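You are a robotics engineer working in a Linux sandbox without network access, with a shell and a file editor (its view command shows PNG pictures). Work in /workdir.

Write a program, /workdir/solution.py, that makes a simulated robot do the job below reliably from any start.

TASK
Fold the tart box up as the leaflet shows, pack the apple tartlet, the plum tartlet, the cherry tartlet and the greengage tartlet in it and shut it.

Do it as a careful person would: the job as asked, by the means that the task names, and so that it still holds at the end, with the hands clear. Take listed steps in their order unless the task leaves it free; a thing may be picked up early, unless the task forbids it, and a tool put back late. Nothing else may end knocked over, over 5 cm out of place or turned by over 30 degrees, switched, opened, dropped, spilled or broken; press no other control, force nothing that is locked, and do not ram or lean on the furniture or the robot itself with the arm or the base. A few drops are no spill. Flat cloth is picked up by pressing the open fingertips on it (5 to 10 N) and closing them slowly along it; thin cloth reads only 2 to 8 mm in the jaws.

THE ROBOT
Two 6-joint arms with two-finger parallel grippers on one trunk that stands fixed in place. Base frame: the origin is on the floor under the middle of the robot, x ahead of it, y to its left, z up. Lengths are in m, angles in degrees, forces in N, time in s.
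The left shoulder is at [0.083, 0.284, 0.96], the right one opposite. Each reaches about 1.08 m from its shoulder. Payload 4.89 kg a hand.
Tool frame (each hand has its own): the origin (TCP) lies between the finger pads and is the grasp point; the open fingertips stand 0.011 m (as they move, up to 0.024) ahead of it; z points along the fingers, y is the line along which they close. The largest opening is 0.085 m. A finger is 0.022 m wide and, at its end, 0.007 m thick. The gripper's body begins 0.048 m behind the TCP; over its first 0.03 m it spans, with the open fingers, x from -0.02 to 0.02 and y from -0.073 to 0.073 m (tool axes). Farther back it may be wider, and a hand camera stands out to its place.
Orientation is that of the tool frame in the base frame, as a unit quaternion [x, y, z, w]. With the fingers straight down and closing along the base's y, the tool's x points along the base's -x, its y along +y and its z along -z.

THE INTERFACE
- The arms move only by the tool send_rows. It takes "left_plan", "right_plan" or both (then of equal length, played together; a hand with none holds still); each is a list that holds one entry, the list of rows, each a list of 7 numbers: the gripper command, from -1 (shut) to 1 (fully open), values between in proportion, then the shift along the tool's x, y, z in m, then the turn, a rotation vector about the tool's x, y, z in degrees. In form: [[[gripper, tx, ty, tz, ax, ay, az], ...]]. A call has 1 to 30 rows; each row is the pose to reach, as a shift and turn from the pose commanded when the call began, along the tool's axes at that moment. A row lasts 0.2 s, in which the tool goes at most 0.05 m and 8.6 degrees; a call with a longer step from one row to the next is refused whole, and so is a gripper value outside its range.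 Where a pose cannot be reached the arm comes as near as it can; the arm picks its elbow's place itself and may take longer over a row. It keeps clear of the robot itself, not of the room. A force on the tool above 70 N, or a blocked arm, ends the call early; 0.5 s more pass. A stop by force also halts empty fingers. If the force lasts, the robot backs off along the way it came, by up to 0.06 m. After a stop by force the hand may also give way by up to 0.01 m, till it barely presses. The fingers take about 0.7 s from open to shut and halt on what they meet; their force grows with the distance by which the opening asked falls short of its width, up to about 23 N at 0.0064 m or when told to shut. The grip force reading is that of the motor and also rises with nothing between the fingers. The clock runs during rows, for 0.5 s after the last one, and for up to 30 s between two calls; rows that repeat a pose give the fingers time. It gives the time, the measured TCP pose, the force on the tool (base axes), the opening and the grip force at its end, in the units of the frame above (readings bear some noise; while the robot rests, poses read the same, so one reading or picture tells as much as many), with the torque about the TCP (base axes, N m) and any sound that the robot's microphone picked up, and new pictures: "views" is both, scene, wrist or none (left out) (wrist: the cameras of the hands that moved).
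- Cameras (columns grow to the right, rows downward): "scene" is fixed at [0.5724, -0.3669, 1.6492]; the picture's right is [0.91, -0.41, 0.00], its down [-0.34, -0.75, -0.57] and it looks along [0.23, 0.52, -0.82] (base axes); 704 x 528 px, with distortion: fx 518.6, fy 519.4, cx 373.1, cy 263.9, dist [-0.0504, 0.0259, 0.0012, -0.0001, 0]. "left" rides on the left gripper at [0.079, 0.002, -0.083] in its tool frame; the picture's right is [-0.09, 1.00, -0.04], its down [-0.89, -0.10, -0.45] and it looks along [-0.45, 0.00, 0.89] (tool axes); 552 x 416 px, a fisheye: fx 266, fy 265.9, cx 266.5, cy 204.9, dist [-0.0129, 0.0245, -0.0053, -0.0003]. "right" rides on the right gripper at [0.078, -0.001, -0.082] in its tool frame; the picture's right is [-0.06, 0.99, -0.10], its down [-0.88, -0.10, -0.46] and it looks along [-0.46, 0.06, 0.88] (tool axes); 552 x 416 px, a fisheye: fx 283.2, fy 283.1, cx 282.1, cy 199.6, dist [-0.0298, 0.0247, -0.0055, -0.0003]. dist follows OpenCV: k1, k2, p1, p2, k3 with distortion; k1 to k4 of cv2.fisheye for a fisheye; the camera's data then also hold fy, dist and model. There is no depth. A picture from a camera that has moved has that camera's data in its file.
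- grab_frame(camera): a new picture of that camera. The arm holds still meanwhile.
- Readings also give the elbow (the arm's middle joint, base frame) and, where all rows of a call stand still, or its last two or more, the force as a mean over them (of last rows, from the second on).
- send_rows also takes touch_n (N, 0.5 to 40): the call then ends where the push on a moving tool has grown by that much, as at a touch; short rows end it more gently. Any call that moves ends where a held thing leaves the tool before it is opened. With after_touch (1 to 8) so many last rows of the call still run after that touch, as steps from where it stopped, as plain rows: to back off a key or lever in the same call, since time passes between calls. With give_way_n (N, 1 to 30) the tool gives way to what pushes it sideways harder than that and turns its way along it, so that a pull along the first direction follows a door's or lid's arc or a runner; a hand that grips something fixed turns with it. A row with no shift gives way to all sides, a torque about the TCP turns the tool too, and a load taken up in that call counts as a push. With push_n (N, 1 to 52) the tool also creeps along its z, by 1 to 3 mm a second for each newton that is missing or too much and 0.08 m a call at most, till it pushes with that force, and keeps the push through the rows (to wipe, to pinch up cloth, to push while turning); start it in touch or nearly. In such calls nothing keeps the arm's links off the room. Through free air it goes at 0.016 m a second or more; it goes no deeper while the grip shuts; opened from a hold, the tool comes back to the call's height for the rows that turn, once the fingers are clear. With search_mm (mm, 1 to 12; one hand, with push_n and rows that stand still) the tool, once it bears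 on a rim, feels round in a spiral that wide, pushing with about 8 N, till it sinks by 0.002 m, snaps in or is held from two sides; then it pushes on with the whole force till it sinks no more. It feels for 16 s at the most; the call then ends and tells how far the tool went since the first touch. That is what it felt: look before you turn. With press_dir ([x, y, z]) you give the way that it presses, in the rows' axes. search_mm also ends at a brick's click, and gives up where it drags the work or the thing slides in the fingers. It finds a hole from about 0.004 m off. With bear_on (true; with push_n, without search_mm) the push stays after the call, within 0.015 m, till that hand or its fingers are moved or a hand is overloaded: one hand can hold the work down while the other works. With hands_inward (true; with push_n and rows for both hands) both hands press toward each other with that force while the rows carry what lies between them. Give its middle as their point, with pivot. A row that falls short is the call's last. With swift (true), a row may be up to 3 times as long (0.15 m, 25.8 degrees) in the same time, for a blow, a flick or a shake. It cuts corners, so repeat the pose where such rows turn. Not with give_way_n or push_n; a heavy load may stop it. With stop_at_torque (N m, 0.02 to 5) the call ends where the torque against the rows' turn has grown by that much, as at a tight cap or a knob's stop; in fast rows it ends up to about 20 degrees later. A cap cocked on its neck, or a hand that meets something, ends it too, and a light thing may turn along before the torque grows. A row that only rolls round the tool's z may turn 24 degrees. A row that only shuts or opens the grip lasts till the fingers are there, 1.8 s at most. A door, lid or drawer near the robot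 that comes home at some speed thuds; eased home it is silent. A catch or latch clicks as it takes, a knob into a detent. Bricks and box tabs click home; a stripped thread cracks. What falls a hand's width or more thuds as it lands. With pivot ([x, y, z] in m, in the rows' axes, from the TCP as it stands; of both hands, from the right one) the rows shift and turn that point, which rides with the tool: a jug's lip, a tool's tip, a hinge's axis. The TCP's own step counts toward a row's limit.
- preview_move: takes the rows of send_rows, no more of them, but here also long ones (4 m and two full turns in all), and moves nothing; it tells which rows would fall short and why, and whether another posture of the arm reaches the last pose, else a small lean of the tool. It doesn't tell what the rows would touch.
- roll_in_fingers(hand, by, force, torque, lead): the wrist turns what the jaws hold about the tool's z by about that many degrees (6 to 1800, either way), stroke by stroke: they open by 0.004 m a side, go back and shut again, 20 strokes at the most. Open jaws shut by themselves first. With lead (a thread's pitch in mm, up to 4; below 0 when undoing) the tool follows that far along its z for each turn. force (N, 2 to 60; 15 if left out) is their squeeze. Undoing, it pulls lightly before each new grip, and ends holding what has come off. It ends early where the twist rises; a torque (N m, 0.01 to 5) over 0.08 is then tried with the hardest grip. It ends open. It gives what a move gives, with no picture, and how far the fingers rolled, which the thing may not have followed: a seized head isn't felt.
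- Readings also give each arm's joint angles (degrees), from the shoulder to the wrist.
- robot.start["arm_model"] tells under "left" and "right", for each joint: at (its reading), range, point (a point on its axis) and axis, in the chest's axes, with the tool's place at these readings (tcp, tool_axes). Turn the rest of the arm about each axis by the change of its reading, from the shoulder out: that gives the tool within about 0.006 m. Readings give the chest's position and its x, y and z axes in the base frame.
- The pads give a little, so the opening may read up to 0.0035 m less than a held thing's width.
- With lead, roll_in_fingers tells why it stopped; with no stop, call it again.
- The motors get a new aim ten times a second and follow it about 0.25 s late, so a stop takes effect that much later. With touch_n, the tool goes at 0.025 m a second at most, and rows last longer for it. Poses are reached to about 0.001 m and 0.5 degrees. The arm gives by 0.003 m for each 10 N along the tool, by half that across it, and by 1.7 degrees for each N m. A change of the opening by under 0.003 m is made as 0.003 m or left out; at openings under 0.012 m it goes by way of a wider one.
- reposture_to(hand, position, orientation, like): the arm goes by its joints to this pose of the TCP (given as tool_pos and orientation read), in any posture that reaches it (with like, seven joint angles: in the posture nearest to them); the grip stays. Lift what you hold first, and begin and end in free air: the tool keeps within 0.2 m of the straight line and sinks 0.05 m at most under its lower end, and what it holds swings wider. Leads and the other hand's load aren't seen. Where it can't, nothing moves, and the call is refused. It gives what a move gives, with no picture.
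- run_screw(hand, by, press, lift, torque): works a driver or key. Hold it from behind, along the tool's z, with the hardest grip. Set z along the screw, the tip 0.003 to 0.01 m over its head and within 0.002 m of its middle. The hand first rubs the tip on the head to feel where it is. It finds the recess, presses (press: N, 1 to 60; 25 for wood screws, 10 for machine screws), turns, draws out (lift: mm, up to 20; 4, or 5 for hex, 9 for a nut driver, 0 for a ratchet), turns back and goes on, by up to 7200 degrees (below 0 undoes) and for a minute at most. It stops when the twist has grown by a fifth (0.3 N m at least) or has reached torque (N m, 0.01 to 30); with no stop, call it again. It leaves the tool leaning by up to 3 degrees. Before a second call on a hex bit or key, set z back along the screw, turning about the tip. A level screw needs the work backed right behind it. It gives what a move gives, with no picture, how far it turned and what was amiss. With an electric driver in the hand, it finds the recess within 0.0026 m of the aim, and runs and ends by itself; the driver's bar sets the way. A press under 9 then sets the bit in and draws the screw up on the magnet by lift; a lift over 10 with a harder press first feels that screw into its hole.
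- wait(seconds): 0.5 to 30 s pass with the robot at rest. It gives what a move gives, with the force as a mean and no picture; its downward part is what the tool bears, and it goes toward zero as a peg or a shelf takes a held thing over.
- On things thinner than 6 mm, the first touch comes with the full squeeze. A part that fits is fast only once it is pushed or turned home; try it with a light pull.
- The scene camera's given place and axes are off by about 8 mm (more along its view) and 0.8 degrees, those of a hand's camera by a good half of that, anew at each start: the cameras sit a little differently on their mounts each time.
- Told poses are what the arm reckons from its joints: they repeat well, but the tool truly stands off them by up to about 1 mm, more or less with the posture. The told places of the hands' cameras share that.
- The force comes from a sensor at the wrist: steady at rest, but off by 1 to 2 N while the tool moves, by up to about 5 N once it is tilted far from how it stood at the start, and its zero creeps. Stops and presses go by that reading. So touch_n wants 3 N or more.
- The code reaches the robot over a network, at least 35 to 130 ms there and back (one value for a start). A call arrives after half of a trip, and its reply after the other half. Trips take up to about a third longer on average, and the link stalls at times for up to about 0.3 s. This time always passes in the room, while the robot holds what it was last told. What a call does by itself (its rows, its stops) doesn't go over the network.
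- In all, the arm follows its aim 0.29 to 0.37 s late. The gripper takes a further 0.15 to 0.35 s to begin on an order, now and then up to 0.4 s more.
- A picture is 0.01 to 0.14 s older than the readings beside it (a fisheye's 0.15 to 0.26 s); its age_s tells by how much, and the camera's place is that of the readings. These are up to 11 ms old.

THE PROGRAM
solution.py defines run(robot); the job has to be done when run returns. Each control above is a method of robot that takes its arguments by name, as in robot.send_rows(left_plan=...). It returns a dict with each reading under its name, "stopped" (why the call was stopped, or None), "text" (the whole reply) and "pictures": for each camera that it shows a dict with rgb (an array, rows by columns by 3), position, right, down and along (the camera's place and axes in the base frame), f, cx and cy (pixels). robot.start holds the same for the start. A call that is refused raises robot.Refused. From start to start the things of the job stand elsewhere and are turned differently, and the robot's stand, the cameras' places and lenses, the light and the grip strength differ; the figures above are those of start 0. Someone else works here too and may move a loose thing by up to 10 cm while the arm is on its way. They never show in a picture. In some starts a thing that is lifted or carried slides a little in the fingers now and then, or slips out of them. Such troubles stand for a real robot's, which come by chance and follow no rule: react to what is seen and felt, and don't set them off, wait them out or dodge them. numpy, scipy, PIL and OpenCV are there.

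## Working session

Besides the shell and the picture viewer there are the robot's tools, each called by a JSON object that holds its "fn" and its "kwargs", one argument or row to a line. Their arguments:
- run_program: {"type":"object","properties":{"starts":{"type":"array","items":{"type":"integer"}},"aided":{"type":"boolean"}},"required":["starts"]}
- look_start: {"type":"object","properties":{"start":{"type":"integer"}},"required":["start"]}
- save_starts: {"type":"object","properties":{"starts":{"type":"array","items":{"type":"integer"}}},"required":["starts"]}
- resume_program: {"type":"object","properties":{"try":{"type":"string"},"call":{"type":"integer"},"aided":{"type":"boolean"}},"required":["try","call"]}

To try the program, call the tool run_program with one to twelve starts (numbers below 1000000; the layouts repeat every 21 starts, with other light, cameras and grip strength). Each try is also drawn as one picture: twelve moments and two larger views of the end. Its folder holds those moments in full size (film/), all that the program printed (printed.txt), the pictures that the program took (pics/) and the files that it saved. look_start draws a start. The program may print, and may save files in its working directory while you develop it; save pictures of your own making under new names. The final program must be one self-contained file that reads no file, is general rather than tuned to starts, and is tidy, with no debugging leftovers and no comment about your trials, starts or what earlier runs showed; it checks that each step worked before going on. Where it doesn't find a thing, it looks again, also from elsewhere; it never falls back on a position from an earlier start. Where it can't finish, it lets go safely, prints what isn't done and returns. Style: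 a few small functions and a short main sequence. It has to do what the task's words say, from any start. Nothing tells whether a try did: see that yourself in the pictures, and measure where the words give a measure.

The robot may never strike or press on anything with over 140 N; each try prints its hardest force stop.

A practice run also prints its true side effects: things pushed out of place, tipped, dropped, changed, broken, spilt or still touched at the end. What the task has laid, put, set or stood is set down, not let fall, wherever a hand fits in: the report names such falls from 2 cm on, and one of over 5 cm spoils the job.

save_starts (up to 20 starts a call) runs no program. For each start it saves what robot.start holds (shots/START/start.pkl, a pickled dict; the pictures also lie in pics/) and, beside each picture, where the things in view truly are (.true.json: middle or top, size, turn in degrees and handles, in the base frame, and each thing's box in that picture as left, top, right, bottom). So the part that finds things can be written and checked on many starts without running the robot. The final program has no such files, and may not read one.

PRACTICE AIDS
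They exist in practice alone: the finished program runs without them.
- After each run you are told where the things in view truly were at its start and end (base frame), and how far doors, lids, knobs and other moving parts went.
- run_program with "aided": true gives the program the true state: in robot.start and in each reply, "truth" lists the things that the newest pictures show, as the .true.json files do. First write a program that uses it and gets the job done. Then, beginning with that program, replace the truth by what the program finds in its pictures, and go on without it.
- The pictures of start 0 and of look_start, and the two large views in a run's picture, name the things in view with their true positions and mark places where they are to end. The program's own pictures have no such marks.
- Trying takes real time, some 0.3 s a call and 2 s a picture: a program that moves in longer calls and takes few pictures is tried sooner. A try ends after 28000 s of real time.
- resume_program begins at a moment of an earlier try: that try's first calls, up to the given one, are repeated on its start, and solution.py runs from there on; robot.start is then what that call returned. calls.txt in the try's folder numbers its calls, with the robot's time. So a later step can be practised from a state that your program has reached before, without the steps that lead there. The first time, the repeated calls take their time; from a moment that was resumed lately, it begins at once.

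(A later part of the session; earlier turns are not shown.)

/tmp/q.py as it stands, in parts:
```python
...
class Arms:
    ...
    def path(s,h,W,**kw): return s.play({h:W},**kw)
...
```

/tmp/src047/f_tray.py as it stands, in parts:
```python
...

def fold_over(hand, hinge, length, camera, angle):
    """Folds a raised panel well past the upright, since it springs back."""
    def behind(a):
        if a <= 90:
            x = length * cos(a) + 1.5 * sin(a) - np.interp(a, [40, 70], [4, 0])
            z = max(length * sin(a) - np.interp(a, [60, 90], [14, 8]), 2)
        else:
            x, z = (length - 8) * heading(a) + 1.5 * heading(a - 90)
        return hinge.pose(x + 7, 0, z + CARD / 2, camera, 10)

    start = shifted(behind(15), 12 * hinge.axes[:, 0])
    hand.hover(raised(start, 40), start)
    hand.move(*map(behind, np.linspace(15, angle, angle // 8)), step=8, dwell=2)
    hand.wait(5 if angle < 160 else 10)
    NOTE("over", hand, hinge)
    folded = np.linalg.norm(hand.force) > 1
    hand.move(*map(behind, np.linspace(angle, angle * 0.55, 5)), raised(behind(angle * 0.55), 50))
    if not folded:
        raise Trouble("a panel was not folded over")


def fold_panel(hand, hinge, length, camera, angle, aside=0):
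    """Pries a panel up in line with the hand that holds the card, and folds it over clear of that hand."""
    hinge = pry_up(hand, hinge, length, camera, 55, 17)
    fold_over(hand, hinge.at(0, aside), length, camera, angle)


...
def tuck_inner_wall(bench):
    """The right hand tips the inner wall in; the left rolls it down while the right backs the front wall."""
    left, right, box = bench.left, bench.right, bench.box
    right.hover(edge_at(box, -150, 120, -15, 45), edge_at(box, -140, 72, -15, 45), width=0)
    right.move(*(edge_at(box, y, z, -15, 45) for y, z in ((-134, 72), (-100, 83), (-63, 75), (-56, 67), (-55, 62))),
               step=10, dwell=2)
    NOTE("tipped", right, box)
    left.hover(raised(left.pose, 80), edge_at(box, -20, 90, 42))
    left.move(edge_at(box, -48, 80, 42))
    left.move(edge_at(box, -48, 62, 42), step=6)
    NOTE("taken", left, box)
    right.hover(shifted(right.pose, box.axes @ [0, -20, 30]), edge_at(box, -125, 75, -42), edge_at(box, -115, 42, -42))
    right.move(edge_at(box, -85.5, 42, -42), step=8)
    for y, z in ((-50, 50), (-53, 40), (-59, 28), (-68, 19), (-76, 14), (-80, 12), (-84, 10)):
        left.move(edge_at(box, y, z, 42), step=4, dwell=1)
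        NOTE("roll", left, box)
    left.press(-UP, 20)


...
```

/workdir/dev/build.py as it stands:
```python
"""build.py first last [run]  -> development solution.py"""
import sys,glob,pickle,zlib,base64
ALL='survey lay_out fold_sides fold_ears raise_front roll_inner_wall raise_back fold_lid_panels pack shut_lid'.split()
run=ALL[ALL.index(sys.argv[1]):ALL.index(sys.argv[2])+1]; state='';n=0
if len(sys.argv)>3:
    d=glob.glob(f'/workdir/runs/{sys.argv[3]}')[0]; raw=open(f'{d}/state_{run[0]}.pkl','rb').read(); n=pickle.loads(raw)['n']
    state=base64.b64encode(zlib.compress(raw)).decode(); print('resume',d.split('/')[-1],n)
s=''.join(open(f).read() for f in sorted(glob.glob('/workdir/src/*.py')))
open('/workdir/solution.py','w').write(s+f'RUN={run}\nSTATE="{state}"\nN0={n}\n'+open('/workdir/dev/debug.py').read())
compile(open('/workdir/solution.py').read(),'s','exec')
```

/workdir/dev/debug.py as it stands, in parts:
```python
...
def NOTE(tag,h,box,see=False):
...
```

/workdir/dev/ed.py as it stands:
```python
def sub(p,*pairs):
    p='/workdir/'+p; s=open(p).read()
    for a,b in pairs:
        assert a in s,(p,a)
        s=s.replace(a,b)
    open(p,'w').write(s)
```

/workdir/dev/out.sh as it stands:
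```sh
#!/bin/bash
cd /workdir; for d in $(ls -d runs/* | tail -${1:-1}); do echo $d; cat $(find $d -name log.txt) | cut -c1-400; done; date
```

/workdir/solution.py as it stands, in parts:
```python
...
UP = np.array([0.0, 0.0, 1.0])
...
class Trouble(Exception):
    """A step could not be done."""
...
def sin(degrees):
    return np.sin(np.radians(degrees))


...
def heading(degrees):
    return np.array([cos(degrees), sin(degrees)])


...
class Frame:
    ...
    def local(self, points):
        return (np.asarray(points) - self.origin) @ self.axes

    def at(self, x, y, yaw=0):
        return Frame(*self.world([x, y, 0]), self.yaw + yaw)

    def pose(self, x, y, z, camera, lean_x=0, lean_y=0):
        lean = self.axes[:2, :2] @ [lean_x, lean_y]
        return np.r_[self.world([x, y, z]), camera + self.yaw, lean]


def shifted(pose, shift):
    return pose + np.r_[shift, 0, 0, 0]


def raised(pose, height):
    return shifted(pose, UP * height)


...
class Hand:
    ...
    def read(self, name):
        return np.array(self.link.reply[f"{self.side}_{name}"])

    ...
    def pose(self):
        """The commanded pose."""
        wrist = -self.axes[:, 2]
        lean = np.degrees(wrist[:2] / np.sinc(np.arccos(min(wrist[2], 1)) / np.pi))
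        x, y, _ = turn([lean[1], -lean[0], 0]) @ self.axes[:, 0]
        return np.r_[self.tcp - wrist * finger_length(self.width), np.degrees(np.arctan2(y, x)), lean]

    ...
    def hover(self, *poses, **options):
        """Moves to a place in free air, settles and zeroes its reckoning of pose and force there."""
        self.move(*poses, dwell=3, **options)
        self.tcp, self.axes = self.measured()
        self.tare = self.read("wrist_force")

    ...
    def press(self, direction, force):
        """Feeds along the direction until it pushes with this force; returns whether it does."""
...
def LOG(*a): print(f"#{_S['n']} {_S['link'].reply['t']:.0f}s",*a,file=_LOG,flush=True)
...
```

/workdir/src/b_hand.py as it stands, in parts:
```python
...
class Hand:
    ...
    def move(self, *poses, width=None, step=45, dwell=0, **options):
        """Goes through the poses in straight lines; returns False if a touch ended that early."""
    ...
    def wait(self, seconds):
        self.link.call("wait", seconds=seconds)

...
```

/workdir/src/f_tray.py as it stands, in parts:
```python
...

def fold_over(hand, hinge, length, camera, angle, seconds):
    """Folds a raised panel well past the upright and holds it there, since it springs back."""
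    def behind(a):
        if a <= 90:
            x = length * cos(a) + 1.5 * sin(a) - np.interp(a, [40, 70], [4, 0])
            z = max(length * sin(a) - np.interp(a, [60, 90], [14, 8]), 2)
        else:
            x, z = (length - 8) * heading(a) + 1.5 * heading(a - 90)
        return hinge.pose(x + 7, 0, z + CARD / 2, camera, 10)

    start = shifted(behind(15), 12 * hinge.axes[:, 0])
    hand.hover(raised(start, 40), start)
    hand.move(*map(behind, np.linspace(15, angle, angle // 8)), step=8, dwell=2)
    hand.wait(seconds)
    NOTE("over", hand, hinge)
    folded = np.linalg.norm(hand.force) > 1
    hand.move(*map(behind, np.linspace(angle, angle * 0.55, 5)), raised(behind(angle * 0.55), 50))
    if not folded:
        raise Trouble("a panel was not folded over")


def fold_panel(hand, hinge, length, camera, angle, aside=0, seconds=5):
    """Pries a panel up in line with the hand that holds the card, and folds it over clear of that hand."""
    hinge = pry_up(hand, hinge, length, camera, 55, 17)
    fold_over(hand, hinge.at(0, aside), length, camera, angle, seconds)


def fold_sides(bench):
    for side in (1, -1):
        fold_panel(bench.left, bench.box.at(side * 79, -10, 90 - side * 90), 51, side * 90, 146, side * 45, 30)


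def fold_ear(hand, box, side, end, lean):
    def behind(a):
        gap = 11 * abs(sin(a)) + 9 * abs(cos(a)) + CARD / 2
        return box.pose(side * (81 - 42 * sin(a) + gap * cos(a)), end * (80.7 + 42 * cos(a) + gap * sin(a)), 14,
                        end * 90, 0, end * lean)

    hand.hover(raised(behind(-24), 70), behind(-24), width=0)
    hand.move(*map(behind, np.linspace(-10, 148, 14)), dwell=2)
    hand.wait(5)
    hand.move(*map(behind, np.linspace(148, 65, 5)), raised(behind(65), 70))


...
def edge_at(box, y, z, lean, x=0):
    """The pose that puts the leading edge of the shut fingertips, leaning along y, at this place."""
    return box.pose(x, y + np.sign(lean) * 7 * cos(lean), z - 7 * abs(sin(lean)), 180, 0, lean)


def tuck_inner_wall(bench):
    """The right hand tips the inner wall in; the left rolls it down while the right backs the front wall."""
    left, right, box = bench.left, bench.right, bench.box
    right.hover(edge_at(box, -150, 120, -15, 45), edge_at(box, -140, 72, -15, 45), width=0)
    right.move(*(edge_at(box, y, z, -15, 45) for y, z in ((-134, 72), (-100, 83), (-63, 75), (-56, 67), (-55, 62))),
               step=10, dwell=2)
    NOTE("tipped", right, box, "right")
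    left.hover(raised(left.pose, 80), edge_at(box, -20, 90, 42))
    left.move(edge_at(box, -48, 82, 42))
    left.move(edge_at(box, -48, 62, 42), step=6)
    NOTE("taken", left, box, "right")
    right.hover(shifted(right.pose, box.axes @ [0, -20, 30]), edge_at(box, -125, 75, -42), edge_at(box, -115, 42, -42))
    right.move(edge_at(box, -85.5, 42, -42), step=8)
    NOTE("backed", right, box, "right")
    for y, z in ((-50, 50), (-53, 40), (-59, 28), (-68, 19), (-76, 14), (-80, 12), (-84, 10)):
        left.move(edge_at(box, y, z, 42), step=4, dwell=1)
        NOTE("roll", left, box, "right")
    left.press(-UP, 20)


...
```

{"fn": "resume_program", "kwargs": {
  "try": "052_start3",
  "call": 40,
  "aided": true
}}

```text
start 3: the program ran to its end; ended at 447 s after 131 calls; force stops 0; side effects: none; picture: runs/057_start3/film.png
truly, at the start (base frame, m): tart box middle [0.806, -0.045, 0.743], turned 47.0 degrees; apple tartlet middle [0.753, -0.342, 0.765], turned -92.0 degrees; tart box inside top [0.805, -0.044, 0.745], turned 47.0 degrees; plum tartlet middle [0.718, -0.234, 0.765], turned 122.0 degrees; cherry tartlet middle [0.643, -0.266, 0.765], turned -14.0 degrees; greengage tartlet middle [0.664, -0.351, 0.765], turned 101.0 degrees; tart box left lid wing middle [0.583, 0.036, 0.743], turned to 0.0 degrees (shut 90.0, open 0.0); tart box left back ear middle [0.655, -0.046, 0.743], turned to 0.0 degrees (shut 90.0, open 0.0); tart box lid middle [0.65, 0.102, 0.743], turned to -0.0 degrees (shut 90.0, open 0.0); tart box lid flap middle [0.578, 0.171, 0.743], turned to -0.0 degrees (shut 90.0, open 0.0); pastry board middle [0.705, -0.286, 0.748], turned -166.0 degrees; tart box back wall middle [0.726, 0.031, 0.743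], turned to -0.0 degrees (shut 90.0, open 0.0); tart box left side middle [0.734, -0.121, 0.743], turned to -0.0 degrees (shut 90.0, open 0.0); tart box right lid wing middle [0.712, 0.173, 0.743], turned to 0.0 degrees (shut 90.0, open 0.0); tart box right back ear middle [0.798, 0.106, 0.743], turned to 0.0 degrees (shut 90.0, open 0.0); tart box right side middle [0.878, 0.031, 0.743], turned to -0.0 degrees (shut 90.0, open 0.0)
truly, at the end (base frame, m): tart box middle [0.694, 0.094, 0.743], turned 7.0 degrees; apple tartlet middle [0.753, -0.342, 0.765], turned -92.0 degrees; tart box inside top [0.694, 0.096, 0.745], turned 7.0 degrees; plum tartlet middle [0.718, -0.234, 0.765], turned 122.0 degrees; cherry tartlet middle [0.643, -0.266, 0.765], turned -14.0 degrees; tart box wall top middle [0.704, 0.014, 0.795], turned to 81.1 degrees (shut 90.0, open 0.0); tart box left front ear middle [0.655, 0.008, 0.769], turned to 89.6 degrees (shut 90.0, open 0.0); tart box inner wall middle [0.704, 0.017, 0.77], turned to 98.0 degrees (shut 90.0, open 0.0); tart box front wall middle [0.705, 0.01, 0.769], turned to 89.5 degrees (shut 90.0, open 0.0); tart box left side middle [0.615, 0.084, 0.769], turned to 88.9 degrees (shut 90.0, open 0.0); tart box right front ear middle [0.754, 0.02, 0.769], turned to 89.6 degrees (shut 90.0, open 0.0); tart box right side middle [0.773, 0.104, 0.769], turned to 88.9 degrees (shut 90.0, open 0.0); tart box left back ear middle [0.633, 0.17, 0.769], turned to 84.9 degrees (shut 90.0, open 0.0); tart box right back ear middle [0.734, 0.183, 0.769], turned to 85.7 degrees (shut 90.0, open 0.0); tart box back wall middle [0.68, 0.203, 0.743], turned to -0.0 degrees (shut 90.0, open 0.0); tart box lid middle [0.667, 0.307, 0.743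], turned to 0.0 degrees (shut 90.0, open 0.0)
truly, parts that move: tart box left lid wing turns from 90 (shut) to 0 (open) degrees: 0 at the start, 0 to 0 on the way, -0 at the end; tart box left back ear turns from 90 (shut) to 0 (open) degrees: 0 at the start, -10.3 to 145.5 on the way, 84.9 at the end; tart box lid turns from 90 (shut) to 0 (open) degrees: -0 at the start, -0.8 to -0 on the way, 0 at the end; tart box lid flap turns from 90 (shut) to 0 (open) degrees: -0 at the start, -0 to -0 on the way, 0 at the end; tart box back wall turns from 90 (shut) to 0 (open) degrees: -0 at the start, -0.1 to 3.7 on the way, -0 at the end; tart box left side turns from 90 (shut) to 0 (open) degrees: -0 at the start, -0.1 to 139.5 on the way, 88.9 at the end; tart box right lid wing turns from 90 (shut) to 0 (open) degrees: 0 at the start, 0 to 0.1 on the way, 0 at the end; tart box right back ear turns from 90 (shut) to 0 (open) degrees: 0 at the start, -5.6 to 146.5 on the way, 85.7 at the end
```

```bash
cd /workdir && dev/out.sh | grep -v -E " down |ear dip" | sed -E 's/w 0.0 //; s/tilt 0 //' | cut -c1-190 | head -60
```

```text
runs/057_start3
#45 135s edge l cmd [47.1 -0.  -2.5] meas [53.1  0.4  0.3] F [15.6  1.1  1.7] 
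#46 140s lifted l cmd [27.8  0.  35.4] meas [28.3  0.3 35.4] F [ 0.   0.3 -1.2] 
#53 150s edge l cmd [45.5 -0.  -3.5] meas [52.2  0.2  0. ] F [17.2 -1.1  4.3] 
#54 154s lifted l cmd [26.5  0.  34.9] meas [26.1 -0.1 35.1] F [-0.   0.5 -1.4] 
#63 168s edge l cmd [42.6  0.  -4.5] meas [50.3  0.2  0.2] F [20.2 -1.4  2.6] 
#64 172s lifted l cmd [24.  0. 34.] meas [29.2  0.6 40.1] F [11.   2.   6.6] 
#68 210s over l cmd [-27.8   0.   26.8] meas [-26.1  -0.5  28.7] F [ 4.  -0.5  4.1] 
#76 224s edge l cmd [49.9  0.  -0.5] meas [55.3 -0.5 -0.7] F [17.5 -3.3  1.6] 
#77 228s lifted l cmd [30.3 -0.  35.9] meas [33.5 -0.6 39.9] F [13.2 -0.9 11.5] 
#81 266s over l cmd [-27.8   0.   26.8] meas [-27.1  -0.2  28. ] F [ 5.3 -0.3  5.4] 
#83 268s == done fold_sides true [ 0.6 -0.2  0.1] 0.0 LS=83 RS=82
#84 271s locate [693.7 102.3 741.4] 8.0 moved [ 1.4 -0.7] 0.4 share 1.0 true [-0.9  0.5  0.1] -0.5 LS=83 RS=82
#96 309s locate [691.5 101.6 741.4] 7.8 moved [-2.2 -0.4] -0.1 share 1.0 true [-1.1  0.9  0.1] -0.3 LBE=85 RBE=86 RS=78
#110 350s == done fold_ears true [-0.7  1.3  0.1] -0.5 LBE=85 LFE=83 LS=80 RBE=86 RFE=84 RS=78
#111 354s locate [691.  101.9 741.4] 7.6 moved [-0.5  0.4] -0.3 share 1.0 true [-0.3  1.   0.1] -0.2 LBE=85 LFE=83 LS=80 RBE=86 RFE=84 RS=78
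#115 361s edge r cmd [48.9 -0.  -2.5] meas [52.9  1.   1.5] F [10.  -0.4  8.1] 
#116 365s lifted r cmd [19.5 -0.  40.4] meas [22.2  1.3 45.9] F [ 8.2 -1.6 12. ] 
#121 375s gripped r cmd [  -0. -142.   22.] meas [   0.3 -138.2   20.4] F [ 0.5  8.7 -3.9] w 3.2 
#122 382s drawn r cmd [  0.  -79.2  73.8] meas [  0.9 -80.4  74.1] F [-0.6 -2.4 -7.9] w 3.2 
#126 387s drawn r cmd [  0.  -79.2  57.7] meas [  1.1 -79.9  63.1] F [-2.3 -3.5  3.7] w 2.8 
#127 387s pin l cmd [ 0.2 41.5  6.8] meas [ 1.2 42.3  6.8] F [-0.3 -0.1 43.3] true [0.4 1.2 0.1] -0.2 FW=92 LBE=85 LFE=103 LS=80 RBE=86 RFE=101 RS=78
#130 390s == done raise_front true [0.4 1.2 0.1] -0.2 FW=51 IW=18 LBE=85 LFE=83 LS=80 RBE=86 RFE=84 RS=78 WT=2
#133 396s tipped r cmd [ 45.  -61.8  60.2] meas [ 45.6 -62.   64.8] F [ 1.6 -2.7  6.9] true [0.4 1.2 0.1] -0.2 FW=94 IW=53 LBE=85 LFE=112 LS=80 RBE=86 RFE=108 RS=78 WT=20
#137 403s taken l cmd [  0.  -42.8  57.3] meas [  0.2 -43.1  60.4] F [-1.2 -0.5  6. ] true [0.5 1.4 0.1] -0.3 FW=93 IW=64 LBE=85 LFE=107 LS=80 RBE=86 RFE=107 RS=80 WT=26
#140 408s backed r cmd [  0.  -90.7  37.3] meas [  0.3 -91.   37.4] F [ 0.  -0.5 -0.9] true [0.5 1.1 0.1] -0.2 FW=93 IW=66 LBE=85 LFE=106 LS=81 RBE=86 RFE=106 RS=81 WT=26
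#142 410s roll l cmd [ -0.  -44.8  45.3] meas [  0.3 -44.5  56.1] F [-6.   0.6 23.8] true [0.5 1.1 0.1] -0.2 FW=92 IW=77 LBE=85 LFE=105 LS=81 RBE=86 RFE=105 RS=81 WT=20
#144 412s roll l cmd [  0.  -47.8  35.3] meas [  0.6 -46.2  52.9] F [-8.3  4.7 38.7] true [0.7 1.  0.1] -0.2 FW=92 IW=86 LBE=85 LFE=103 LS=83 RBE=86 RFE=103 RS=83 WT=17
#146 414s roll l cmd [  0.  -53.8  23.3] meas [  0.  -53.5  22.7] F [-0.2  1.5  1.6] true [ 2.8 -3.   0.1] -0.4 FW=90 IW=115 LBE=85 LFE=91 LS=86 RBE=86 RFE=91 RS=86 WT=27
#148 416s roll l cmd [ -0.  -62.8  14.3] meas [  0.6 -61.7  15.2] F [0.2 2.7 2.8] true [ 2.6 -3.1  0.1] -0.5 FW=90 IW=125 LBE=85 LFE=90 LS=87 RBE=86 RFE=90 RS=87 WT=32
#150 417s roll l cmd [ -0.  -70.8   9.3] meas [  0.6 -69.5   9.3] F [0.2 3.4 2.6] true [ 2.4 -3.6  0.1] -0.4 FW=90 IW=122 LBE=85 LFE=90 LS=87 RBE=86 RFE=90 RS=87 WT=47
#152 419s roll l cmd [ -0.  -74.8   7.3] meas [  0.4 -73.8   7.5] F [0.6 3.8 2. ] true [ 2.2 -3.9  0.1] -0.4 FW=90 IW=121 LBE=85 LFE=90 LS=88 RBE=86 RFE=90 RS=88 WT=54
#154 420s roll l cmd [ -0.  -78.8   5.3] meas [  0.4 -76.7   6.5] F [-0.6  7.2  5.3] true [ 2.2 -4.3  0.1] -0.1 FW=90 IW=120 LBE=85 LFE=90 LS=88 RBE=86 RFE=90 RS=88 WT=60
#158 427s pinned l cmd [ -0.  -73.8  -1.8] meas [  1.4 -73.    6.1] F [-1.2  3.9 19. ] 
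#162 433s latch r cmd [-48. -82.  47.] meas [-47.3 -82.8  55.7] F [-3.6 -4.  19.4] 
#164 435s    > ['heard: click, click']
#164 435s latch r cmd [-48. -82.  37.] meas [-47.1 -82.4  55. ] F [-9.5 -3.8 38.3] 
#166 438s latch r cmd [-48.  -82.   29.1] meas [-46.9 -82.4  54.9] F [-14.4  -5.8  55. ] 
#171 447s == done roll_inner_wall true [ 2.3 -3.2  0.1] -0.2 FW=90 IW=98 LBE=85 LS=89 RBE=86 RFE=90 RS=89 WT=81
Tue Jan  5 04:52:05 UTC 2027
```

```bash
cd /workdir && cat > /tmp/e.py <<'E'
import sys; sys.path.insert(0,'/workdir/dev')
from ed import sub
sub('src/f_tray.py',
('def fold_over(hand, hinge, length, camera, angle, seconds):','def fold_over(hand, hinge, length, camera, angle):'),
('hand.wait(seconds)','hand.wait(5)'),
('aside=0, seconds=5):','aside=0):'),
('length, camera, angle, seconds)\n','length, camera, angle)\n'),
('51, side * 90, 146, side * 45, 30','51, side * 90, 148, side * 45'),
('''edge_at(box, -125, 75, -42), edge_at(box, -115, 42, -42))
    right.move(edge_at(box, -85.5, 42, -42), step=8)
    NOTE("backed", right, box, "right")
    for y, z in ((-50, 50), (-53, 40), (-59, 28), (-68, 19), (-76, 14), (-80, 12), (-84, 10)):
''','''edge_at(box, -125, 75, -42), edge_at(box, -115, 14, -42))
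    right.move(edge_at(box, -84.5, 14, -42), step=8)
    NOTE("backed", right, box, "right")
    for y, z in ((-54, 62), (-60, 61), (-60, 50), (-60, 40)):
        left.move(edge_at(box, y, z, 42), step=3, dwell=1)
        NOTE("roll", left, box, "right")
    right.move(edge_at(box, -88, 30, -42), edge_at(box, -85.5, 42, -42), step=5)
    NOTE("backed", right, box, "right")
    for y, z in ((-61, 28), (-68, 19), (-76, 14), (-80, 12), (-84, 10)):
'''))
E
python /tmp/e.py; python dev/build.py roll_inner_wall roll_inner_wall 052_start3
```

```text
resume 052_start3 145
```

{"fn": "resume_program", "kwargs": {
  "try": "052_start3",
  "call": 145,
  "aided": true
}}

```text
start 3: the program ran to its end; ended at 396 s after 24 calls; force stops 1, the hardest at 75 N; side effects: tart box front is still touched; tart box inner is still touched; picture: runs/058_start3/film.png
truly, at the start (base frame, m): tart box middle [0.806, -0.045, 0.743], turned 47.0 degrees; apple tartlet middle [0.753, -0.342, 0.765], turned -92.0 degrees; tart box inside top [0.805, -0.044, 0.745], turned 47.0 degrees; plum tartlet middle [0.718, -0.234, 0.765], turned 122.0 degrees; cherry tartlet middle [0.643, -0.266, 0.765], turned -14.0 degrees; greengage tartlet middle [0.664, -0.351, 0.765], turned 101.0 degrees; tart box left lid wing middle [0.583, 0.036, 0.743], turned to 0.0 degrees (shut 90.0, open 0.0); tart box left back ear middle [0.655, -0.046, 0.743], turned to 0.0 degrees (shut 90.0, open 0.0); tart box lid middle [0.65, 0.102, 0.743], turned to -0.0 degrees (shut 90.0, open 0.0); tart box lid flap middle [0.578, 0.171, 0.743], turned to -0.0 degrees (shut 90.0, open 0.0); pastry board middle [0.705, -0.286, 0.748], turned -166.0 degrees; tart box back wall middle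 [0.726, 0.031, 0.743], turned to -0.0 degrees (shut 90.0, open 0.0); tart box left side middle [0.734, -0.121, 0.743], turned to -0.0 degrees (shut 90.0, open 0.0); tart box right lid wing middle [0.712, 0.173, 0.743], turned to 0.0 degrees (shut 90.0, open 0.0); tart box right back ear middle [0.798, 0.106, 0.743], turned to 0.0 degrees (shut 90.0, open 0.0); tart box right side middle [0.878, 0.031, 0.743], turned to -0.0 degrees (shut 90.0, open 0.0)
truly, at the end (base frame, m): tart box middle [0.687, 0.098, 0.743], turned 14.0 degrees; apple tartlet middle [0.753, -0.342, 0.765], turned -92.0 degrees; tart box inside top [0.687, 0.1, 0.745], turned 14.0 degrees; plum tartlet middle [0.718, -0.234, 0.765], turned 122.0 degrees; cherry tartlet middle [0.643, -0.266, 0.765], turned -14.0 degrees; greengage tartlet middle [0.664, -0.351, 0.765], turned 101.0 degrees; tart box wall top middle [0.707, 0.02, 0.797], turned to 20.4 degrees (shut 90.0, open 0.0); tart box inner wall middle [0.7, 0.045, 0.797], turned to 76.1 degrees (shut 90.0, open 0.0); tart box front wall middle [0.707, 0.018, 0.769], turned to 92.3 degrees (shut 90.0, open 0.0); tart box left front ear middle [0.649, 0.02, 0.772], turned to 117.9 degrees (shut 90.0, open 0.0); tart box right front ear middle [0.758, 0.045, 0.772], turned to 114.3 degrees (shut 90.0, open 0.0); tart box right side middle [0.766, 0.118, 0.769], turned to 83.3 degrees (shut 90.0, open 0.0); tart box left side middle [0.607, 0.078, 0.769], turned to 83.0 degrees (shut 90.0, open 0.0); tart box right back ear middle [0.719, 0.192, 0.772], turned to 85.3 degrees (shut 90.0, open 0.0); tart box left back ear middle [0.614, 0.167, 0.772], turned to 83.3 degrees (shut 90.0, open 0.0); tart box back wall middle [0.66, 0.205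, 0.743], turned to 0.0 degrees (shut 90.0, open 0.0)
truly, parts that move: tart box left lid wing turns from 90 (shut) to 0 (open) degrees: 0 at the start, 0 to 0 on the way, -0 at the end; tart box left back ear turns from 90 (shut) to 0 (open) degrees: 0 at the start, 0 to 83.5 on the way, 83.3 at the end; tart box lid turns from 90 (shut) to 0 (open) degrees: -0 at the start, -0 to -0 on the way, -0 at the end; tart box lid flap turns from 90 (shut) to 0 (open) degrees: -0 at the start, -0 to -0 on the way, 0 at the end; tart box back wall turns from 90 (shut) to 0 (open) degrees: -0 at the start, -0 to -0 on the way, 0 at the end; tart box left side turns from 90 (shut) to 0 (open) degrees: -0 at the start, -0 to 83 on the way, 83 at the end; tart box right lid wing turns from 90 (shut) to 0 (open) degrees: 0 at the start, 0 to 0 on the way, 0 at the end; tart box right back ear turns from 90 (shut) to 0 (open) degrees: 0 at the start, 0 to 85.4 on the way, 85.3 at the end
```

```bash
cd /workdir && dev/out.sh | sed -E 's/ [LR]BE=[0-9]+//g; s/w 0.0 //; s/tilt 0 //' | cut -c1-200 | head -26
```

```text
runs/058_start3
#148 373s tipped r cmd [ 45.  -61.8  60.2] meas [ 45.6 -62.1  65.2] F [-1.3 -2.8  9.1] true [0.7 1.3 0.1] -0.1 FW=96 IW=49 LFE=111 LS=73 RFE=118 RS=74 WT=17
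#152 380s taken l cmd [  0.  -42.8  57.3] meas [ -0.1 -41.8  69.2] F [-7.8  3.9 27. ] true [-6.7 -4.7  0.1] 7.5 FW=97 IW=61 LFE=115 LS=74 RFE=121 RS=74 WT=14
#155 385s backed r cmd [ -0.  -89.7   9.3] meas [  1.5 -91.4   9.4] F [ 0.2 -3.5 -0.4] true [-5.6 -2.7  0.1] 7.1 FW=94 IW=72 LFE=118 LS=79 RFE=120 RS=79 WT=17
#157 386s roll l cmd [ -0.  -48.8  57.3] meas [  1.2 -47.3  60.6] F [-1.4  3.3  8.6] true [-5.6 -2.6  0.1] 7.1 FW=94 IW=73 LFE=118 LS=79 RFE=119 RS=79 WT=17
#159 388s roll l cmd [  0.  -54.8  56.3] meas [  1.  -53.5  60.5] F [-0.1  3.9  9. ] true [-5.6 -2.6  0.1] 7.1 FW=94 IW=74 LFE=118 LS=80 RFE=119 RS=80 WT=16
#161 390s roll l cmd [  0.  -54.8  45.3] meas [  0.5 -53.6  59.7] F [-5.3  4.1 31.9] true [-5.6 -2.6  0.1] 7.1 FW=94 IW=75 LFE=118 LS=80 RFE=119 RS=80 WT=16
#163 392s roll l cmd [  0.  -54.8  35.3] meas [  0.8 -53.7  58.6] F [-9.6  3.9 51.4] true [-5.4 -2.7  0.1] 7.1 FW=94 IW=75 LFE=119 LS=81 RFE=120 RS=81 WT=18
#165 394s backed r cmd [ -0.  -90.7  37.3] meas [ -0.7 -90.9  37.4] F [ 0.1 -0.2 -0.8] true [-5.4 -2.7  0.1] 7.1 FW=93 IW=75 LFE=119 LS=82 RFE=120 RS=82 WT=20
#166 396s    > ['stops so far: 1, the hardest at 75 N', 'stopped in row 5 (left hand): the force on the tool passed its limit at 75 N (the readings are from after the stop); the commanded pose is now 
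#166 396s FAILED roll_inner_wall Trouble('the left hand was stopped in row 5 (left hand): the force on the tool passed its limit at 75 N (the readings are from after the stop); the commanded pose is n
#167 396s true [-4.6 -2.7  0.1] 7.1 FW=92 IW=76 LFE=118 LS=83 RFE=114 RS=83 WT=20
#168 396s true [-4.6 -2.6  0.1] 7.3 FW=92 IW=76 LFE=118 LS=83 RFE=114 RS=83 WT=20
#169 396s true [-4.6 -2.6  0.1] 7.3 FW=92 IW=76 LFE=118 LS=83 RFE=114 RS=83 WT=20
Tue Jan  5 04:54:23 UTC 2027
```

```bash
cd /workdir && cat > /tmp/e.py <<'E'
import sys; sys.path.insert(0,'/workdir/dev')
from ed import sub
sub('src/f_tray.py',
('51, side * 90, 148, side * 45','51, side * 90, 162, side * 45'),
('''edge_at(box, -125, 75, -42), edge_at(box, -115, 14, -42))
    right.move(edge_at(box, -84.5, 14, -42), step=8)
    NOTE("backed", right, box, "right")
    for y, z in ((-54, 62), (-60, 61), (-60, 50), (-60, 40)):
        left.move(edge_at(box, y, z, 42), step=3, dwell=1)
        NOTE("roll", left, box, "right")
    right.move(edge_at(box, -88, 30, -42), edge_at(box, -85.5, 42, -42), step=5)
    NOTE("backed", right, box, "right")
    for y, z in ((-61, 28), (-68, 19), (-76, 14), (-80, 12), (-84, 10)):
''','''edge_at(box, -125, 75, -42), edge_at(box, -115, 42, -42))
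    right.move(edge_at(box, -85.5, 42, -42), step=8)
    for y, z in ((-50, 50), (-53, 40), (-59, 28), (-68, 19), (-76, 14), (-80, 12), (-84, 10)):
'''),
('''    hand.hover(raised(behind(-24), 70), behind(-24), width=0)
    hand.move(*map(behind, np.linspace(-10, 148, 14)), dwell=2)
    hand.wait(5)
''','''    hand.hover(raised(behind(-45), 70), behind(-45), width=0)
    hand.move(*map(behind, np.linspace(-30, 148, 16)), dwell=2)
    hand.wait(5)
'''))
E
python /tmp/e.py; python dev/build.py fold_sides roll_inner_wall 052_start17; python - <<'E'
s=open('/workdir/solution.py').read()
s=s.replace('''    hand.move(*map(behind, np.linspace(-30, 148, 16)), dwell=2)
    hand.wait(5)
    hand.move(*map(behind, np.linspace(148, 65, 5)), raised(behind(65), 70))
''','''    for a,b in ((-30,60),(70,115),(120,148),(148,110),(100,65)):
        hand.move(*map(behind, np.linspace(a, b, 6)), dwell=2)
        if b==148: hand.wait(5)
        if side==1: NOTE(f"ear{b}",hand,box,hand.side)
    hand.move(raised(behind(65), 70))
    if side==1: NOTE(f"earup",hand,box,hand.side)
''')
open('/workdir/solution.py','w').write(s)
E
```

```text
resume 052_start17 25
```

{"fn": "resume_program", "kwargs": {
  "try": "052_start17",
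  "call": 25,
  "aided": true
}}

```text
start 17: the program ran to its end; ended at 334 s after 140 calls; force stops 0; side effects: none; picture: runs/059_start17/film.png
truly, at the start (base frame, m): tart box middle [0.697, 0.223, 0.737], turned -8.0 degrees; apple tartlet middle [0.815, -0.226, 0.759], turned 31.0 degrees; tart box inside top [0.698, 0.225, 0.738], turned -8.0 degrees; plum tartlet middle [0.898, -0.132, 0.759], turned 92.0 degrees; cherry tartlet middle [0.825, -0.062, 0.759], turned 115.0 degrees; greengage tartlet middle [0.745, -0.176, 0.759], turned 64.0 degrees; tart box left side middle [0.594, 0.238, 0.737], turned to -0.0 degrees (shut 90.0, open 0.0); tart box back wall middle [0.713, 0.332, 0.737], turned to -0.0 degrees (shut 90.0, open 0.0); tart box left back ear middle [0.609, 0.346, 0.737], turned to 0.0 degrees (shut 90.0, open 0.0); tart box front wall middle [0.682, 0.115, 0.737], turned to -0.0 degrees (shut 90.0, open 0.0); tart box right side middle [0.801, 0.209, 0.737], turned to -0.0 degrees (shut 90.0, open 0.0); tart box left front ear middle [0.578, 0.129, 0.737], turned to -0.0 degrees (shut 90.0, open 0.0); tart box wall top middle [0.678, 0.086, 0.737], turned to -0.0 degrees (shut 90.0, open 0.0); tart box right back ear middle [0.816, 0.317, 0.737], turned to 0.0 degrees (shut 90.0, open 0.0); tart box inner wall middle [0.674, 0.058, 0.737], turned to 0.0 degrees (shut 90.0, open 0.0); tart box right front ear middle [0.785, 0.1, 0.737], turned to -0.0 degrees (shut 90.0, open 0.0)
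truly, at the end (base frame, m): tart box middle [0.678, 0.213, 0.737], turned 3.0 degrees; apple tartlet middle [0.815, -0.226, 0.759], turned 31.0 degrees; tart box inside top [0.677, 0.215, 0.738], turned 3.0 degrees; plum tartlet middle [0.898, -0.132, 0.759], turned 92.0 degrees; cherry tartlet middle [0.825, -0.062, 0.759], turned 115.0 degrees; greengage tartlet middle [0.745, -0.176, 0.759], turned 64.0 degrees; tart box wall top middle [0.682, 0.133, 0.788], turned to 81.5 degrees (shut 90.0, open 0.0); tart box left front ear middle [0.632, 0.13, 0.763], turned to 89.6 degrees (shut 90.0, open 0.0); tart box inner wall middle [0.682, 0.136, 0.764], turned to 97.6 degrees (shut 90.0, open 0.0); tart box front wall middle [0.682, 0.129, 0.763], turned to 89.5 degrees (shut 90.0, open 0.0); tart box left side middle [0.598, 0.209, 0.763], turned to 89.0 degrees (shut 90.0, open 0.0); tart box right side middle [0.757, 0.218, 0.763], turned to 89.0 degrees (shut 90.0, open 0.0); tart box left back ear middle [0.622, 0.293, 0.763], turned to 87.1 degrees (shut 90.0, open 0.0); tart box right back ear middle [0.724, 0.299, 0.763], turned to 86.7 degrees (shut 90.0, open 0.0); tart box back wall middle [0.672, 0.323, 0.737], turned to -0.0 degrees (shut 90.0, open 0.0); tart box lid middle [0.666, 0.427, 0.737], turned to 0.0 degrees (shut 90.0, open 0.0)
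truly, parts that move: tart box left side turns from 90 (shut) to 0 (open) degrees: -0 at the start, -0 to 154.8 on the way, 89 at the end; tart box back wall turns from 90 (shut) to 0 (open) degrees: -0 at the start, -0 to 2.7 on the way, -0 at the end; tart box left back ear turns from 90 (shut) to 0 (open) degrees: 0 at the start, -58.6 to 148.9 on the way, 87.1 at the end; tart box front wall turns from 90 (shut) to 0 (open) degrees: -0 at the start, -0.1 to 92.1 on the way, 89.5 at the end; tart box right side turns from 90 (shut) to 0 (open) degrees: -0 at the start, -0 to 150.1 on the way, 89 at the end; tart box left front ear turns from 90 (shut) to 0 (open) degrees: -0 at the start, -58.7 to 147.9 on the way, 89.6 at the end; tart box wall top turns from 90 (shut) to 0 (open) degrees: -0 at the start, -2 to 83.2 on the way, 81.5 at the end; tart box right back ear turns from 90 (shut) to 0 (open) degrees: 0 at the start, -41.5 to 148.3 on the way, 86.7 at the end
```

```bash
cd /workdir && dev/out.sh | grep -v -E " down | edge |ear dip|drawn|latch" | sed -E 's/w 0.0 //; s/true.*tilt 0 //; s/cmd.*meas//' | cut -c1-150 | head -50
```

```text
runs/059_start17
#30 82s lifted l  [34.4 -0.1 40.2] F [10.4 -1.9  7.6] 
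#34 96s over l  [-31.5  -0.4  21.6] F [ 2.8 -0.2 10.9] 
#42 111s lifted l  [33.4 -0.4 39.5] F [14.5 -1.  12.7] 
#46 125s over l  [-33.7   0.3  19.1] F [ 3.3 -0.3  7.3] 
#48 128s == done fold_sides LBE=-30 LFE=-30 LS=90 RBE=-18 RFE=-18 RS=87
#49 130s locate [676.3 222.5 735.9] 3.1 moved [-0.4 -0.8] -0.1 share 1.0 LFE=-30 LS=90 RBE=-18 RFE=-18 RS=87
#52 135s ear60 l  [ 52.4 115.1  14.5] F [ 0.3  0.7 -0.3] LFE=-30 LS=90 RBE=57 RFE=-18 RS=91
#54 137s ear115 l  [37.1 76.5 14.4] F [ 0.   0.1 -0.5] LBE=-30 LFE=-30 LS=90 RBE=115 RFE=-18 RS=88
#57 145s ear148 l  [46.4 52.7 14.4] F [-0.4 -0.2 -0.1] LBE=-30 LFE=-30 LS=90 RBE=148 RFE=-18 RS=83
#59 148s ear110 l  [36.4 79.9 14.1] F [ 0.2  0.2 -0.5] LBE=-30 LFE=-30 LS=90 RBE=110 RFE=-18 RS=83
#61 150s ear65 l  [ 49.7 112.   14.4] F [ 0.3 -0.7 -0.7] LFE=-30 LS=90 RBE=87 RFE=-18 RS=83
#63 152s earup l  [ 49.1 111.8  83.9] F [-0.1  0.1 -0.4] LFE=-30 LS=90 RBE=87 RFE=-18 RS=83
#75 181s locate [676.1 222.1 735.9] 3.0 moved [-0.2 -0.4] -0.0 share 1.0 LBE=87 LFE=-30 LS=84 RBE=87 RFE=-18
#82 196s ear60 r  [  52.7 -115.2   12.9] F [ 0.3 -0.9  0.4] LBE=87 LFE=-30 LS=84 RBE=87 RFE=57 RS=88
#84 198s ear115 r  [ 36.5 -76.5  12.8] F [-0.6 -0.8  0. ] LBE=87 LFE=-30 LS=84 RBE=87 RFE=113 RS=87
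#87 207s ear148 r  [ 46.  -52.7  13.2] F [-0.5 -0.3  0.7] LBE=87 LFE=-30 LS=84 RBE=87 RFE=144 RS=81
#89 209s ear110 r  [ 36.7 -80.   13.1] F [-0.4  0.2  0.2] LBE=87 LFE=-30 LS=84 RBE=87 RFE=108 RS=81
#91 212s ear65 r  [  49.5 -111.4   13.6] F [-0.4  0.4  0. ] LBE=87 LFE=-30 LS=84 RBE=87 RFE=85 RS=81
#93 213s earup r  [  48.7 -112.1   83.2] F [-0.3 -0.1 -0.1] LBE=87 LFE=-30 LS=84 RBE=87 RFE=85 RS=81
#103 235s == done fold_ears LBE=87 LFE=86 LS=85 RBE=87 RFE=85 RS=81
#104 240s locate [677.7 222.1 735.9] 3.1 moved [ 1.6 -0.1] 0.1 share 1.0 LBE=87 LFE=86 LS=85 RBE=87 RFE=85 RS=81
#109 251s lifted r  [21.6  0.8 45. ] F [ 7.7 -2.6 10.7] 
#114 260s gripped r  [   0.1 -139.7   21.6] F [ 3.4  5.3 -1.6] w 2.7 
#121 273s pin l  [-1.2 42.7  6.6] F [-0.8  2.  41.6] FW=92 LBE=87 LFE=112 LS=84 RBE=87 RFE=102 RS=81
#124 276s == done raise_front FW=52 IW=16 LBE=87 LFE=86 LS=84 RBE=87 RFE=85 RS=81 WT=2
#127 282s tipped r  [ 45.9 -62.3  63.8] F [-0.  -2.7  6.4] FW=92 IW=58 LBE=87 LFE=105 LS=84 RBE=87 RFE=99 RS=80 WT=17
#131 289s taken l  [  0.2 -43.3  58. ] F [-0.9 -0.9  2.6] FW=91 IW=76 LBE=87 LFE=99 LS=83 RBE=87 RFE=96 RS=80 WT=20
#135 296s roll l  [  0.6 -44.4  47.1] F [-0.5  0.3  5.7] FW=91 IW=95 LBE=87 LFE=91 LS=84 RBE=87 RFE=92 RS=81 WT=17
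#137 297s roll l  [  0.7 -46.7  39.3] F [-0.6  2.1  9.9] FW=90 IW=104 LBE=87 LFE=90 LS=84 RBE=87 RFE=90 RS=82 WT=19
#139 299s roll l  [  1.3 -50.3  29.6] F [-1.9  7.7 16.4] FW=89 IW=110 LBE=87 LFE=90 LS=84 RBE=87 RFE=89 RS=84 WT=27
#141 301s roll l  [  1.6 -58.   18.6] F [ 1.6 10.2 10.5] FW=89 IW=113 LBE=87 LFE=90 LS=86 RBE=87 RFE=90 RS=86 WT=40
#143 303s roll l  [  0.3 -68.8   9.7] F [1.2 4.  1.6] FW=90 IW=120 LBE=87 LFE=90 LS=87 RBE=87 RFE=90 RS=87 WT=51
#145 304s roll l  [  0.1 -72.5   7.5] F [-0.4  5.8  2.9] FW=90 IW=121 LBE=87 LFE=90 LS=88 RBE=87 RFE=90 RS=88 WT=55
#147 306s roll l  [  0.7 -75.    6.4] F [-0.6 10.2  5. ] FW=90 IW=120 LBE=87 LFE=90 LS=88 RBE=87 RFE=90 RS=88 WT=59
#151 312s pinned l  [  0.5 -73.    5.7] F [-3.8  8.7 20.4] 
#161 328s    > ['heard: click, click']
#165 333s == done roll_inner_wall FW=90 IW=98 LBE=87 LS=89 RBE=87 RS=89 WT=82
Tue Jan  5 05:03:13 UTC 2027
```

```bash
cd /workdir && cat > /tmp/e.py <<'E'
import sys; sys.path.insert(0,'/workdir/dev')
from ed import sub
sub('src/f_tray.py',
('51, side * 90, 162, side * 45','51, side * 90, 159, side * 45'),
('''def fold_ear(hand, box, side, end, lean):
''','''def fold_ear(hand, box, side, end, lean):
    """Folds an ear in, and then nudges its side upright again."""
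'''),
('''    hand.move(*map(behind, np.linspace(148, 65, 5)), raised(behind(65), 70))
''','''    hand.move(*map(behind, np.linspace(148, 65, 5)))
    hand.move(*(box.pose(side * x, end * y, z, end * 90, 0, end * lean)
                for x, y, z in ((104, 105, 30), (104, 70, 30), (87, 70, 30), (87, 70, 30), (96, 70, 30), (96, 70, 84))),
              step=12)
'''),
('''    for y, z in ((-50, 50), (-53, 40), (-59, 28), (-68, 19), (-76, 14), (-80, 12), (-84, 10)):
        left.move(edge_at(box, y, z, 42), step=4, dwell=1)
        NOTE("roll", left, box, "right")
''','''    for y, z in ((-53, 40), (-59, 28), (-68, 19), (-76, 14), (-84, 10)):
        if not left.move(edge_at(box, y, z, 42), step=4, dwell=1, touch_n=40):
            raise Trouble("the inner wall is caught on an ear")
        NOTE("roll", left, box)
'''),
('NOTE("taken", left, box, "right")','NOTE("taken", left, box)'))
E
python /tmp/e.py; python dev/build.py fold_sides fold_sides 052_start3; sed -i "s/^RUN=.*/RUN=['prytest']/" solution.py; cat > dev/prytest.py <<'E'

def prytest(b):
    hand=b.left; hinge=b.box.at(79,-10,0); length=51; camera=90; outward=hinge.axes[:,0]
    for lean0,force,stepdeg,rate in TESTS:
        start=hinge.pose(length+12,0,7*sin(lean0),camera,lean0)
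        hand.hover(raised(start,30),raised(start,5),width=0)
        hand.move(raised(start,-2.5),dwell=2)
        hand.move(shifted(hand.pose,-8*outward),step=4,dwell=2)
        hand.press(-outward,force); f0=hand.force@hinge.axes; t0=hinge.local(hand.tip)
        crease=t0[0]-7-length; radius=hinge.local(hand.pose[:3])[0]-7-crease
        arc=[]
        for a in np.arange(0,15.1,stepdeg):
            lean=min(12,lean0+a*rate); x,z=radius*heading(a)+7*heading(-lean)
            arc.append(hinge.pose(crease+x,0,z+14*sin(lean0),camera,lean))
        hand.move(*arc,dwell=4)
        LOG((lean0,force,stepdeg,rate),t0,f0,'->',hand.force@hinge.axes,'OK' if np.linalg.norm(hand.force)>3 else 'slip')
        hand.move(shifted(hand.pose,20*outward+20*UP))
        hand.move(hinge.pose(38,0,35,camera)); hand.move(hinge.pose(38,0,2,camera),step=8,dwell=5); hand.move(hinge.pose(38,0,30,camera))
        hinge=hinge.at(min(crease+5,0),0)
E
cat dev/prytest.py >> solution.py; echo "TESTS=[(0,17,5,.5),(0,11,5,.5),(0,14,5,.5),(0,14,1.5,.5),(0,14,15,.4),(4,14,5,.5),(4,10,5,.5),(7,14,5,.5),(0,14,2.5,1.5),(0,14,5,0),(4,17,5,.5),(0,17,1.5,.5),(0,17,2.5,1.5),(0,17,5,.5),(0,21,5,.5),(0,17,5,.5)]" >> solution.py
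```

```text
resume 052_start3 40
```

{"fn": "resume_program", "kwargs": {
  "try": "052_start3",
  "call": 40,
  "aided": true
}}

```text
start 3: the program ran to its end; ended at 419 s after 186 calls; force stops 0; side effects: tart box is still touched; picture: runs/060_start3/film.png
truly, at the start (base frame, m): tart box middle [0.806, -0.045, 0.743], turned 47.0 degrees; apple tartlet middle [0.753, -0.342, 0.765], turned -92.0 degrees; tart box inside top [0.805, -0.044, 0.745], turned 47.0 degrees; plum tartlet middle [0.718, -0.234, 0.765], turned 122.0 degrees; cherry tartlet middle [0.643, -0.266, 0.765], turned -14.0 degrees; greengage tartlet middle [0.664, -0.351, 0.765], turned 101.0 degrees; tart box left lid wing middle [0.583, 0.036, 0.743], turned to 0.0 degrees (shut 90.0, open 0.0); tart box left back ear middle [0.655, -0.046, 0.743], turned to 0.0 degrees (shut 90.0, open 0.0); tart box lid middle [0.65, 0.102, 0.743], turned to -0.0 degrees (shut 90.0, open 0.0); tart box lid flap middle [0.578, 0.171, 0.743], turned to -0.0 degrees (shut 90.0, open 0.0); pastry board middle [0.705, -0.286, 0.748], turned -166.0 degrees; tart box back wall middle [0.726, 0.031, 0.743], turned to -0.0 degrees (shut 90.0, open 0.0); tart box left side middle [0.734, -0.121, 0.743], turned to -0.0 degrees (shut 90.0, open 0.0); tart box right lid wing middle [0.712, 0.173, 0.743], turned to 0.0 degrees (shut 90.0, open 0.0); tart box right back ear middle [0.798, 0.106, 0.743], turned to 0.0 degrees (shut 90.0, open 0.0); tart box right side middle [0.878, 0.031, 0.743], turned to -0.0 degrees (shut 90.0, open 0.0)
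truly, at the end (base frame, m): tart box middle [0.689, 0.103, 0.743], turned 8.0 degrees; apple tartlet middle [0.753, -0.342, 0.765], turned -92.0 degrees; tart box inside top [0.689, 0.105, 0.745], turned 8.0 degrees; greengage tartlet middle [0.664, -0.351, 0.765], turned 101.0 degrees; tart box front wall middle [0.705, -0.005, 0.743], turned to 0.1 degrees (shut 90.0, open 0.0); tart box wall top middle [0.709, -0.034, 0.743], turned to -0.1 degrees (shut 90.0, open 0.0); tart box inner wall middle [0.713, -0.062, 0.743], turned to -0.0 degrees (shut 90.0, open 0.0); tart box right side middle [0.792, 0.119, 0.743], turned to 0.0 degrees (shut 90.0, open 0.0); tart box right front ear middle [0.808, 0.01, 0.743], turned to 0.0 degrees (shut 90.0, open 0.0); tart box left front ear middle [0.602, -0.021, 0.743], turned to 0.1 degrees (shut 90.0, open 0.0); tart box left side middle [0.585, 0.088, 0.743], turned to -0.0 degrees (shut 90.0, open 0.0); tart box back wall middle [0.673, 0.212, 0.743], turned to 0.0 degrees (shut 90.0, open 0.0); tart box right back ear middle [0.776, 0.227, 0.743], turned to 0.0 degrees (shut 90.0, open 0.0); tart box left back ear middle [0.569, 0.196, 0.743], turned to -0.0 degrees (shut 90.0, open 0.0); tart box lid middle [0.657, 0.315, 0.743], turned to -0.0 degrees (shut 90.0, open 0.0); tart box right lid wing middle [0.75, 0.332, 0.743], turned to 0.0 degrees (shut 90.0, open 0.0)
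truly, parts that move: tart box left lid wing turns from 90 (shut) to 0 (open) degrees: 0 at the start, 0 to 0 on the way, 0 at the end; tart box left back ear turns from 90 (shut) to 0 (open) degrees: 0 at the start, 0 to 0 on the way, -0 at the end; tart box lid turns from 90 (shut) to 0 (open) degrees: -0 at the start, -0 to -0 on the way, -0 at the end; tart box lid flap turns from 90 (shut) to 0 (open) degrees: -0 at the start, -0 to -0 on the way, -0 at the end; tart box back wall turns from 90 (shut) to 0 (open) degrees: -0 at the start, -0 to -0 on the way, 0 at the end; tart box left side turns from 90 (shut) to 0 (open) degrees: -0 at the start, -0 to -0 on the way, -0 at the end; tart box right lid wing turns from 90 (shut) to 0 (open) degrees: 0 at the start, 0 to 0.1 on the way, 0 at the end; tart box right back ear turns from 90 (shut) to 0 (open) degrees: 0 at the start, 0 to 0 on the way, 0 at the end
```

```bash
cd /workdir && dev/out.sh | cut -c1-150 | head -30
```

```text
runs/060_start3
#47 139s (0, 17, 5, 0.5) [53.   1.3  0.2] [16.5  0.4  2.2] -> [14.4  1.7 -1.9] OK
#57 155s (0, 11, 5, 0.5) [53.1 -0.1  0.3] [ 9.8 -0.2  2.3] -> [-0.2  1.2 -1.4] slip
#67 171s (0, 14, 5, 0.5) [52.7 -0.7  0.3] [12.3 -0.8  1.9] -> [ 0.6 -0.2 -1.3] slip
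#77 188s (0, 14, 1.5, 0.5) [53.   0.6  0.2] [13.5 -1.2  2. ] -> [12.3  0.8 -1.6] OK
#87 203s (0, 14, 15, 0.4) [52.2  0.2  0.3] [14.2 -0.7  0.4] -> [ 0.6  0.6 -1.2] slip
#97 219s (4, 14, 5, 0.5) [53.3  0.6  0.4] [13.5 -1.6  1.2] -> [ 0.   0.2 -1. ] slip
#107 235s (4, 10, 5, 0.5) [53.6  0.4  0.2] [ 9.1 -2.2  1.7] -> [ 0.6 -0.3 -0.5] slip
#122 257s (7, 14, 5, 0.5) [25.8 -0.1  3. ] [ 3.2 -0.2  8.7] -> [-0.8  0.7 -1.2] slip
#137 281s (0, 14, 2.5, 1.5) [27.   0.4  2.9] [ 3.3 -0.3  8.3] -> [ 0.1  1.  -1.6] slip
#152 304s (0, 14, 5, 0) [28.4 -1.1  2.9] [3.1 0.7 9.6] -> [ 0.4  0.1 -0.8] slip
#167 326s (4, 17, 5, 0.5) [22.2 -0.5  3. ] [ 2.5 -0.7  8.8] -> [-0.8 -0.2 -0.1] slip
#178 345s (0, 17, 1.5, 0.5) [50.   0.4  3.1] [15.1 -1.4  9.7] -> [ 0.2 -0.2 -0.8] slip
#189 362s (0, 17, 2.5, 1.5) [54.1  0.9  3.2] [15.4 -1.2 11.2] -> [ 0.7  1.1 -1. ] slip
#199 378s (0, 17, 5, 0.5) [53.7  0.5  3. ] [15.1 -1.2  9. ] -> [ 0.2 -0.4 -1. ] slip
#211 397s (0, 21, 5, 0.5) [49.9  0.8  3.1] [20.3 -1.5  7.7] -> [ 0.7  0.7 -1. ] slip
#221 413s (0, 17, 5, 0.5) [56.4 -0.1  2.9] [15.2  0.   9.5] -> [ 0.6  0.8 -0.4] slip
#226 419s == done prytest true [-3.1  0.9  0.1] 1.0 tilt 0 
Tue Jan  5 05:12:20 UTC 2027
```

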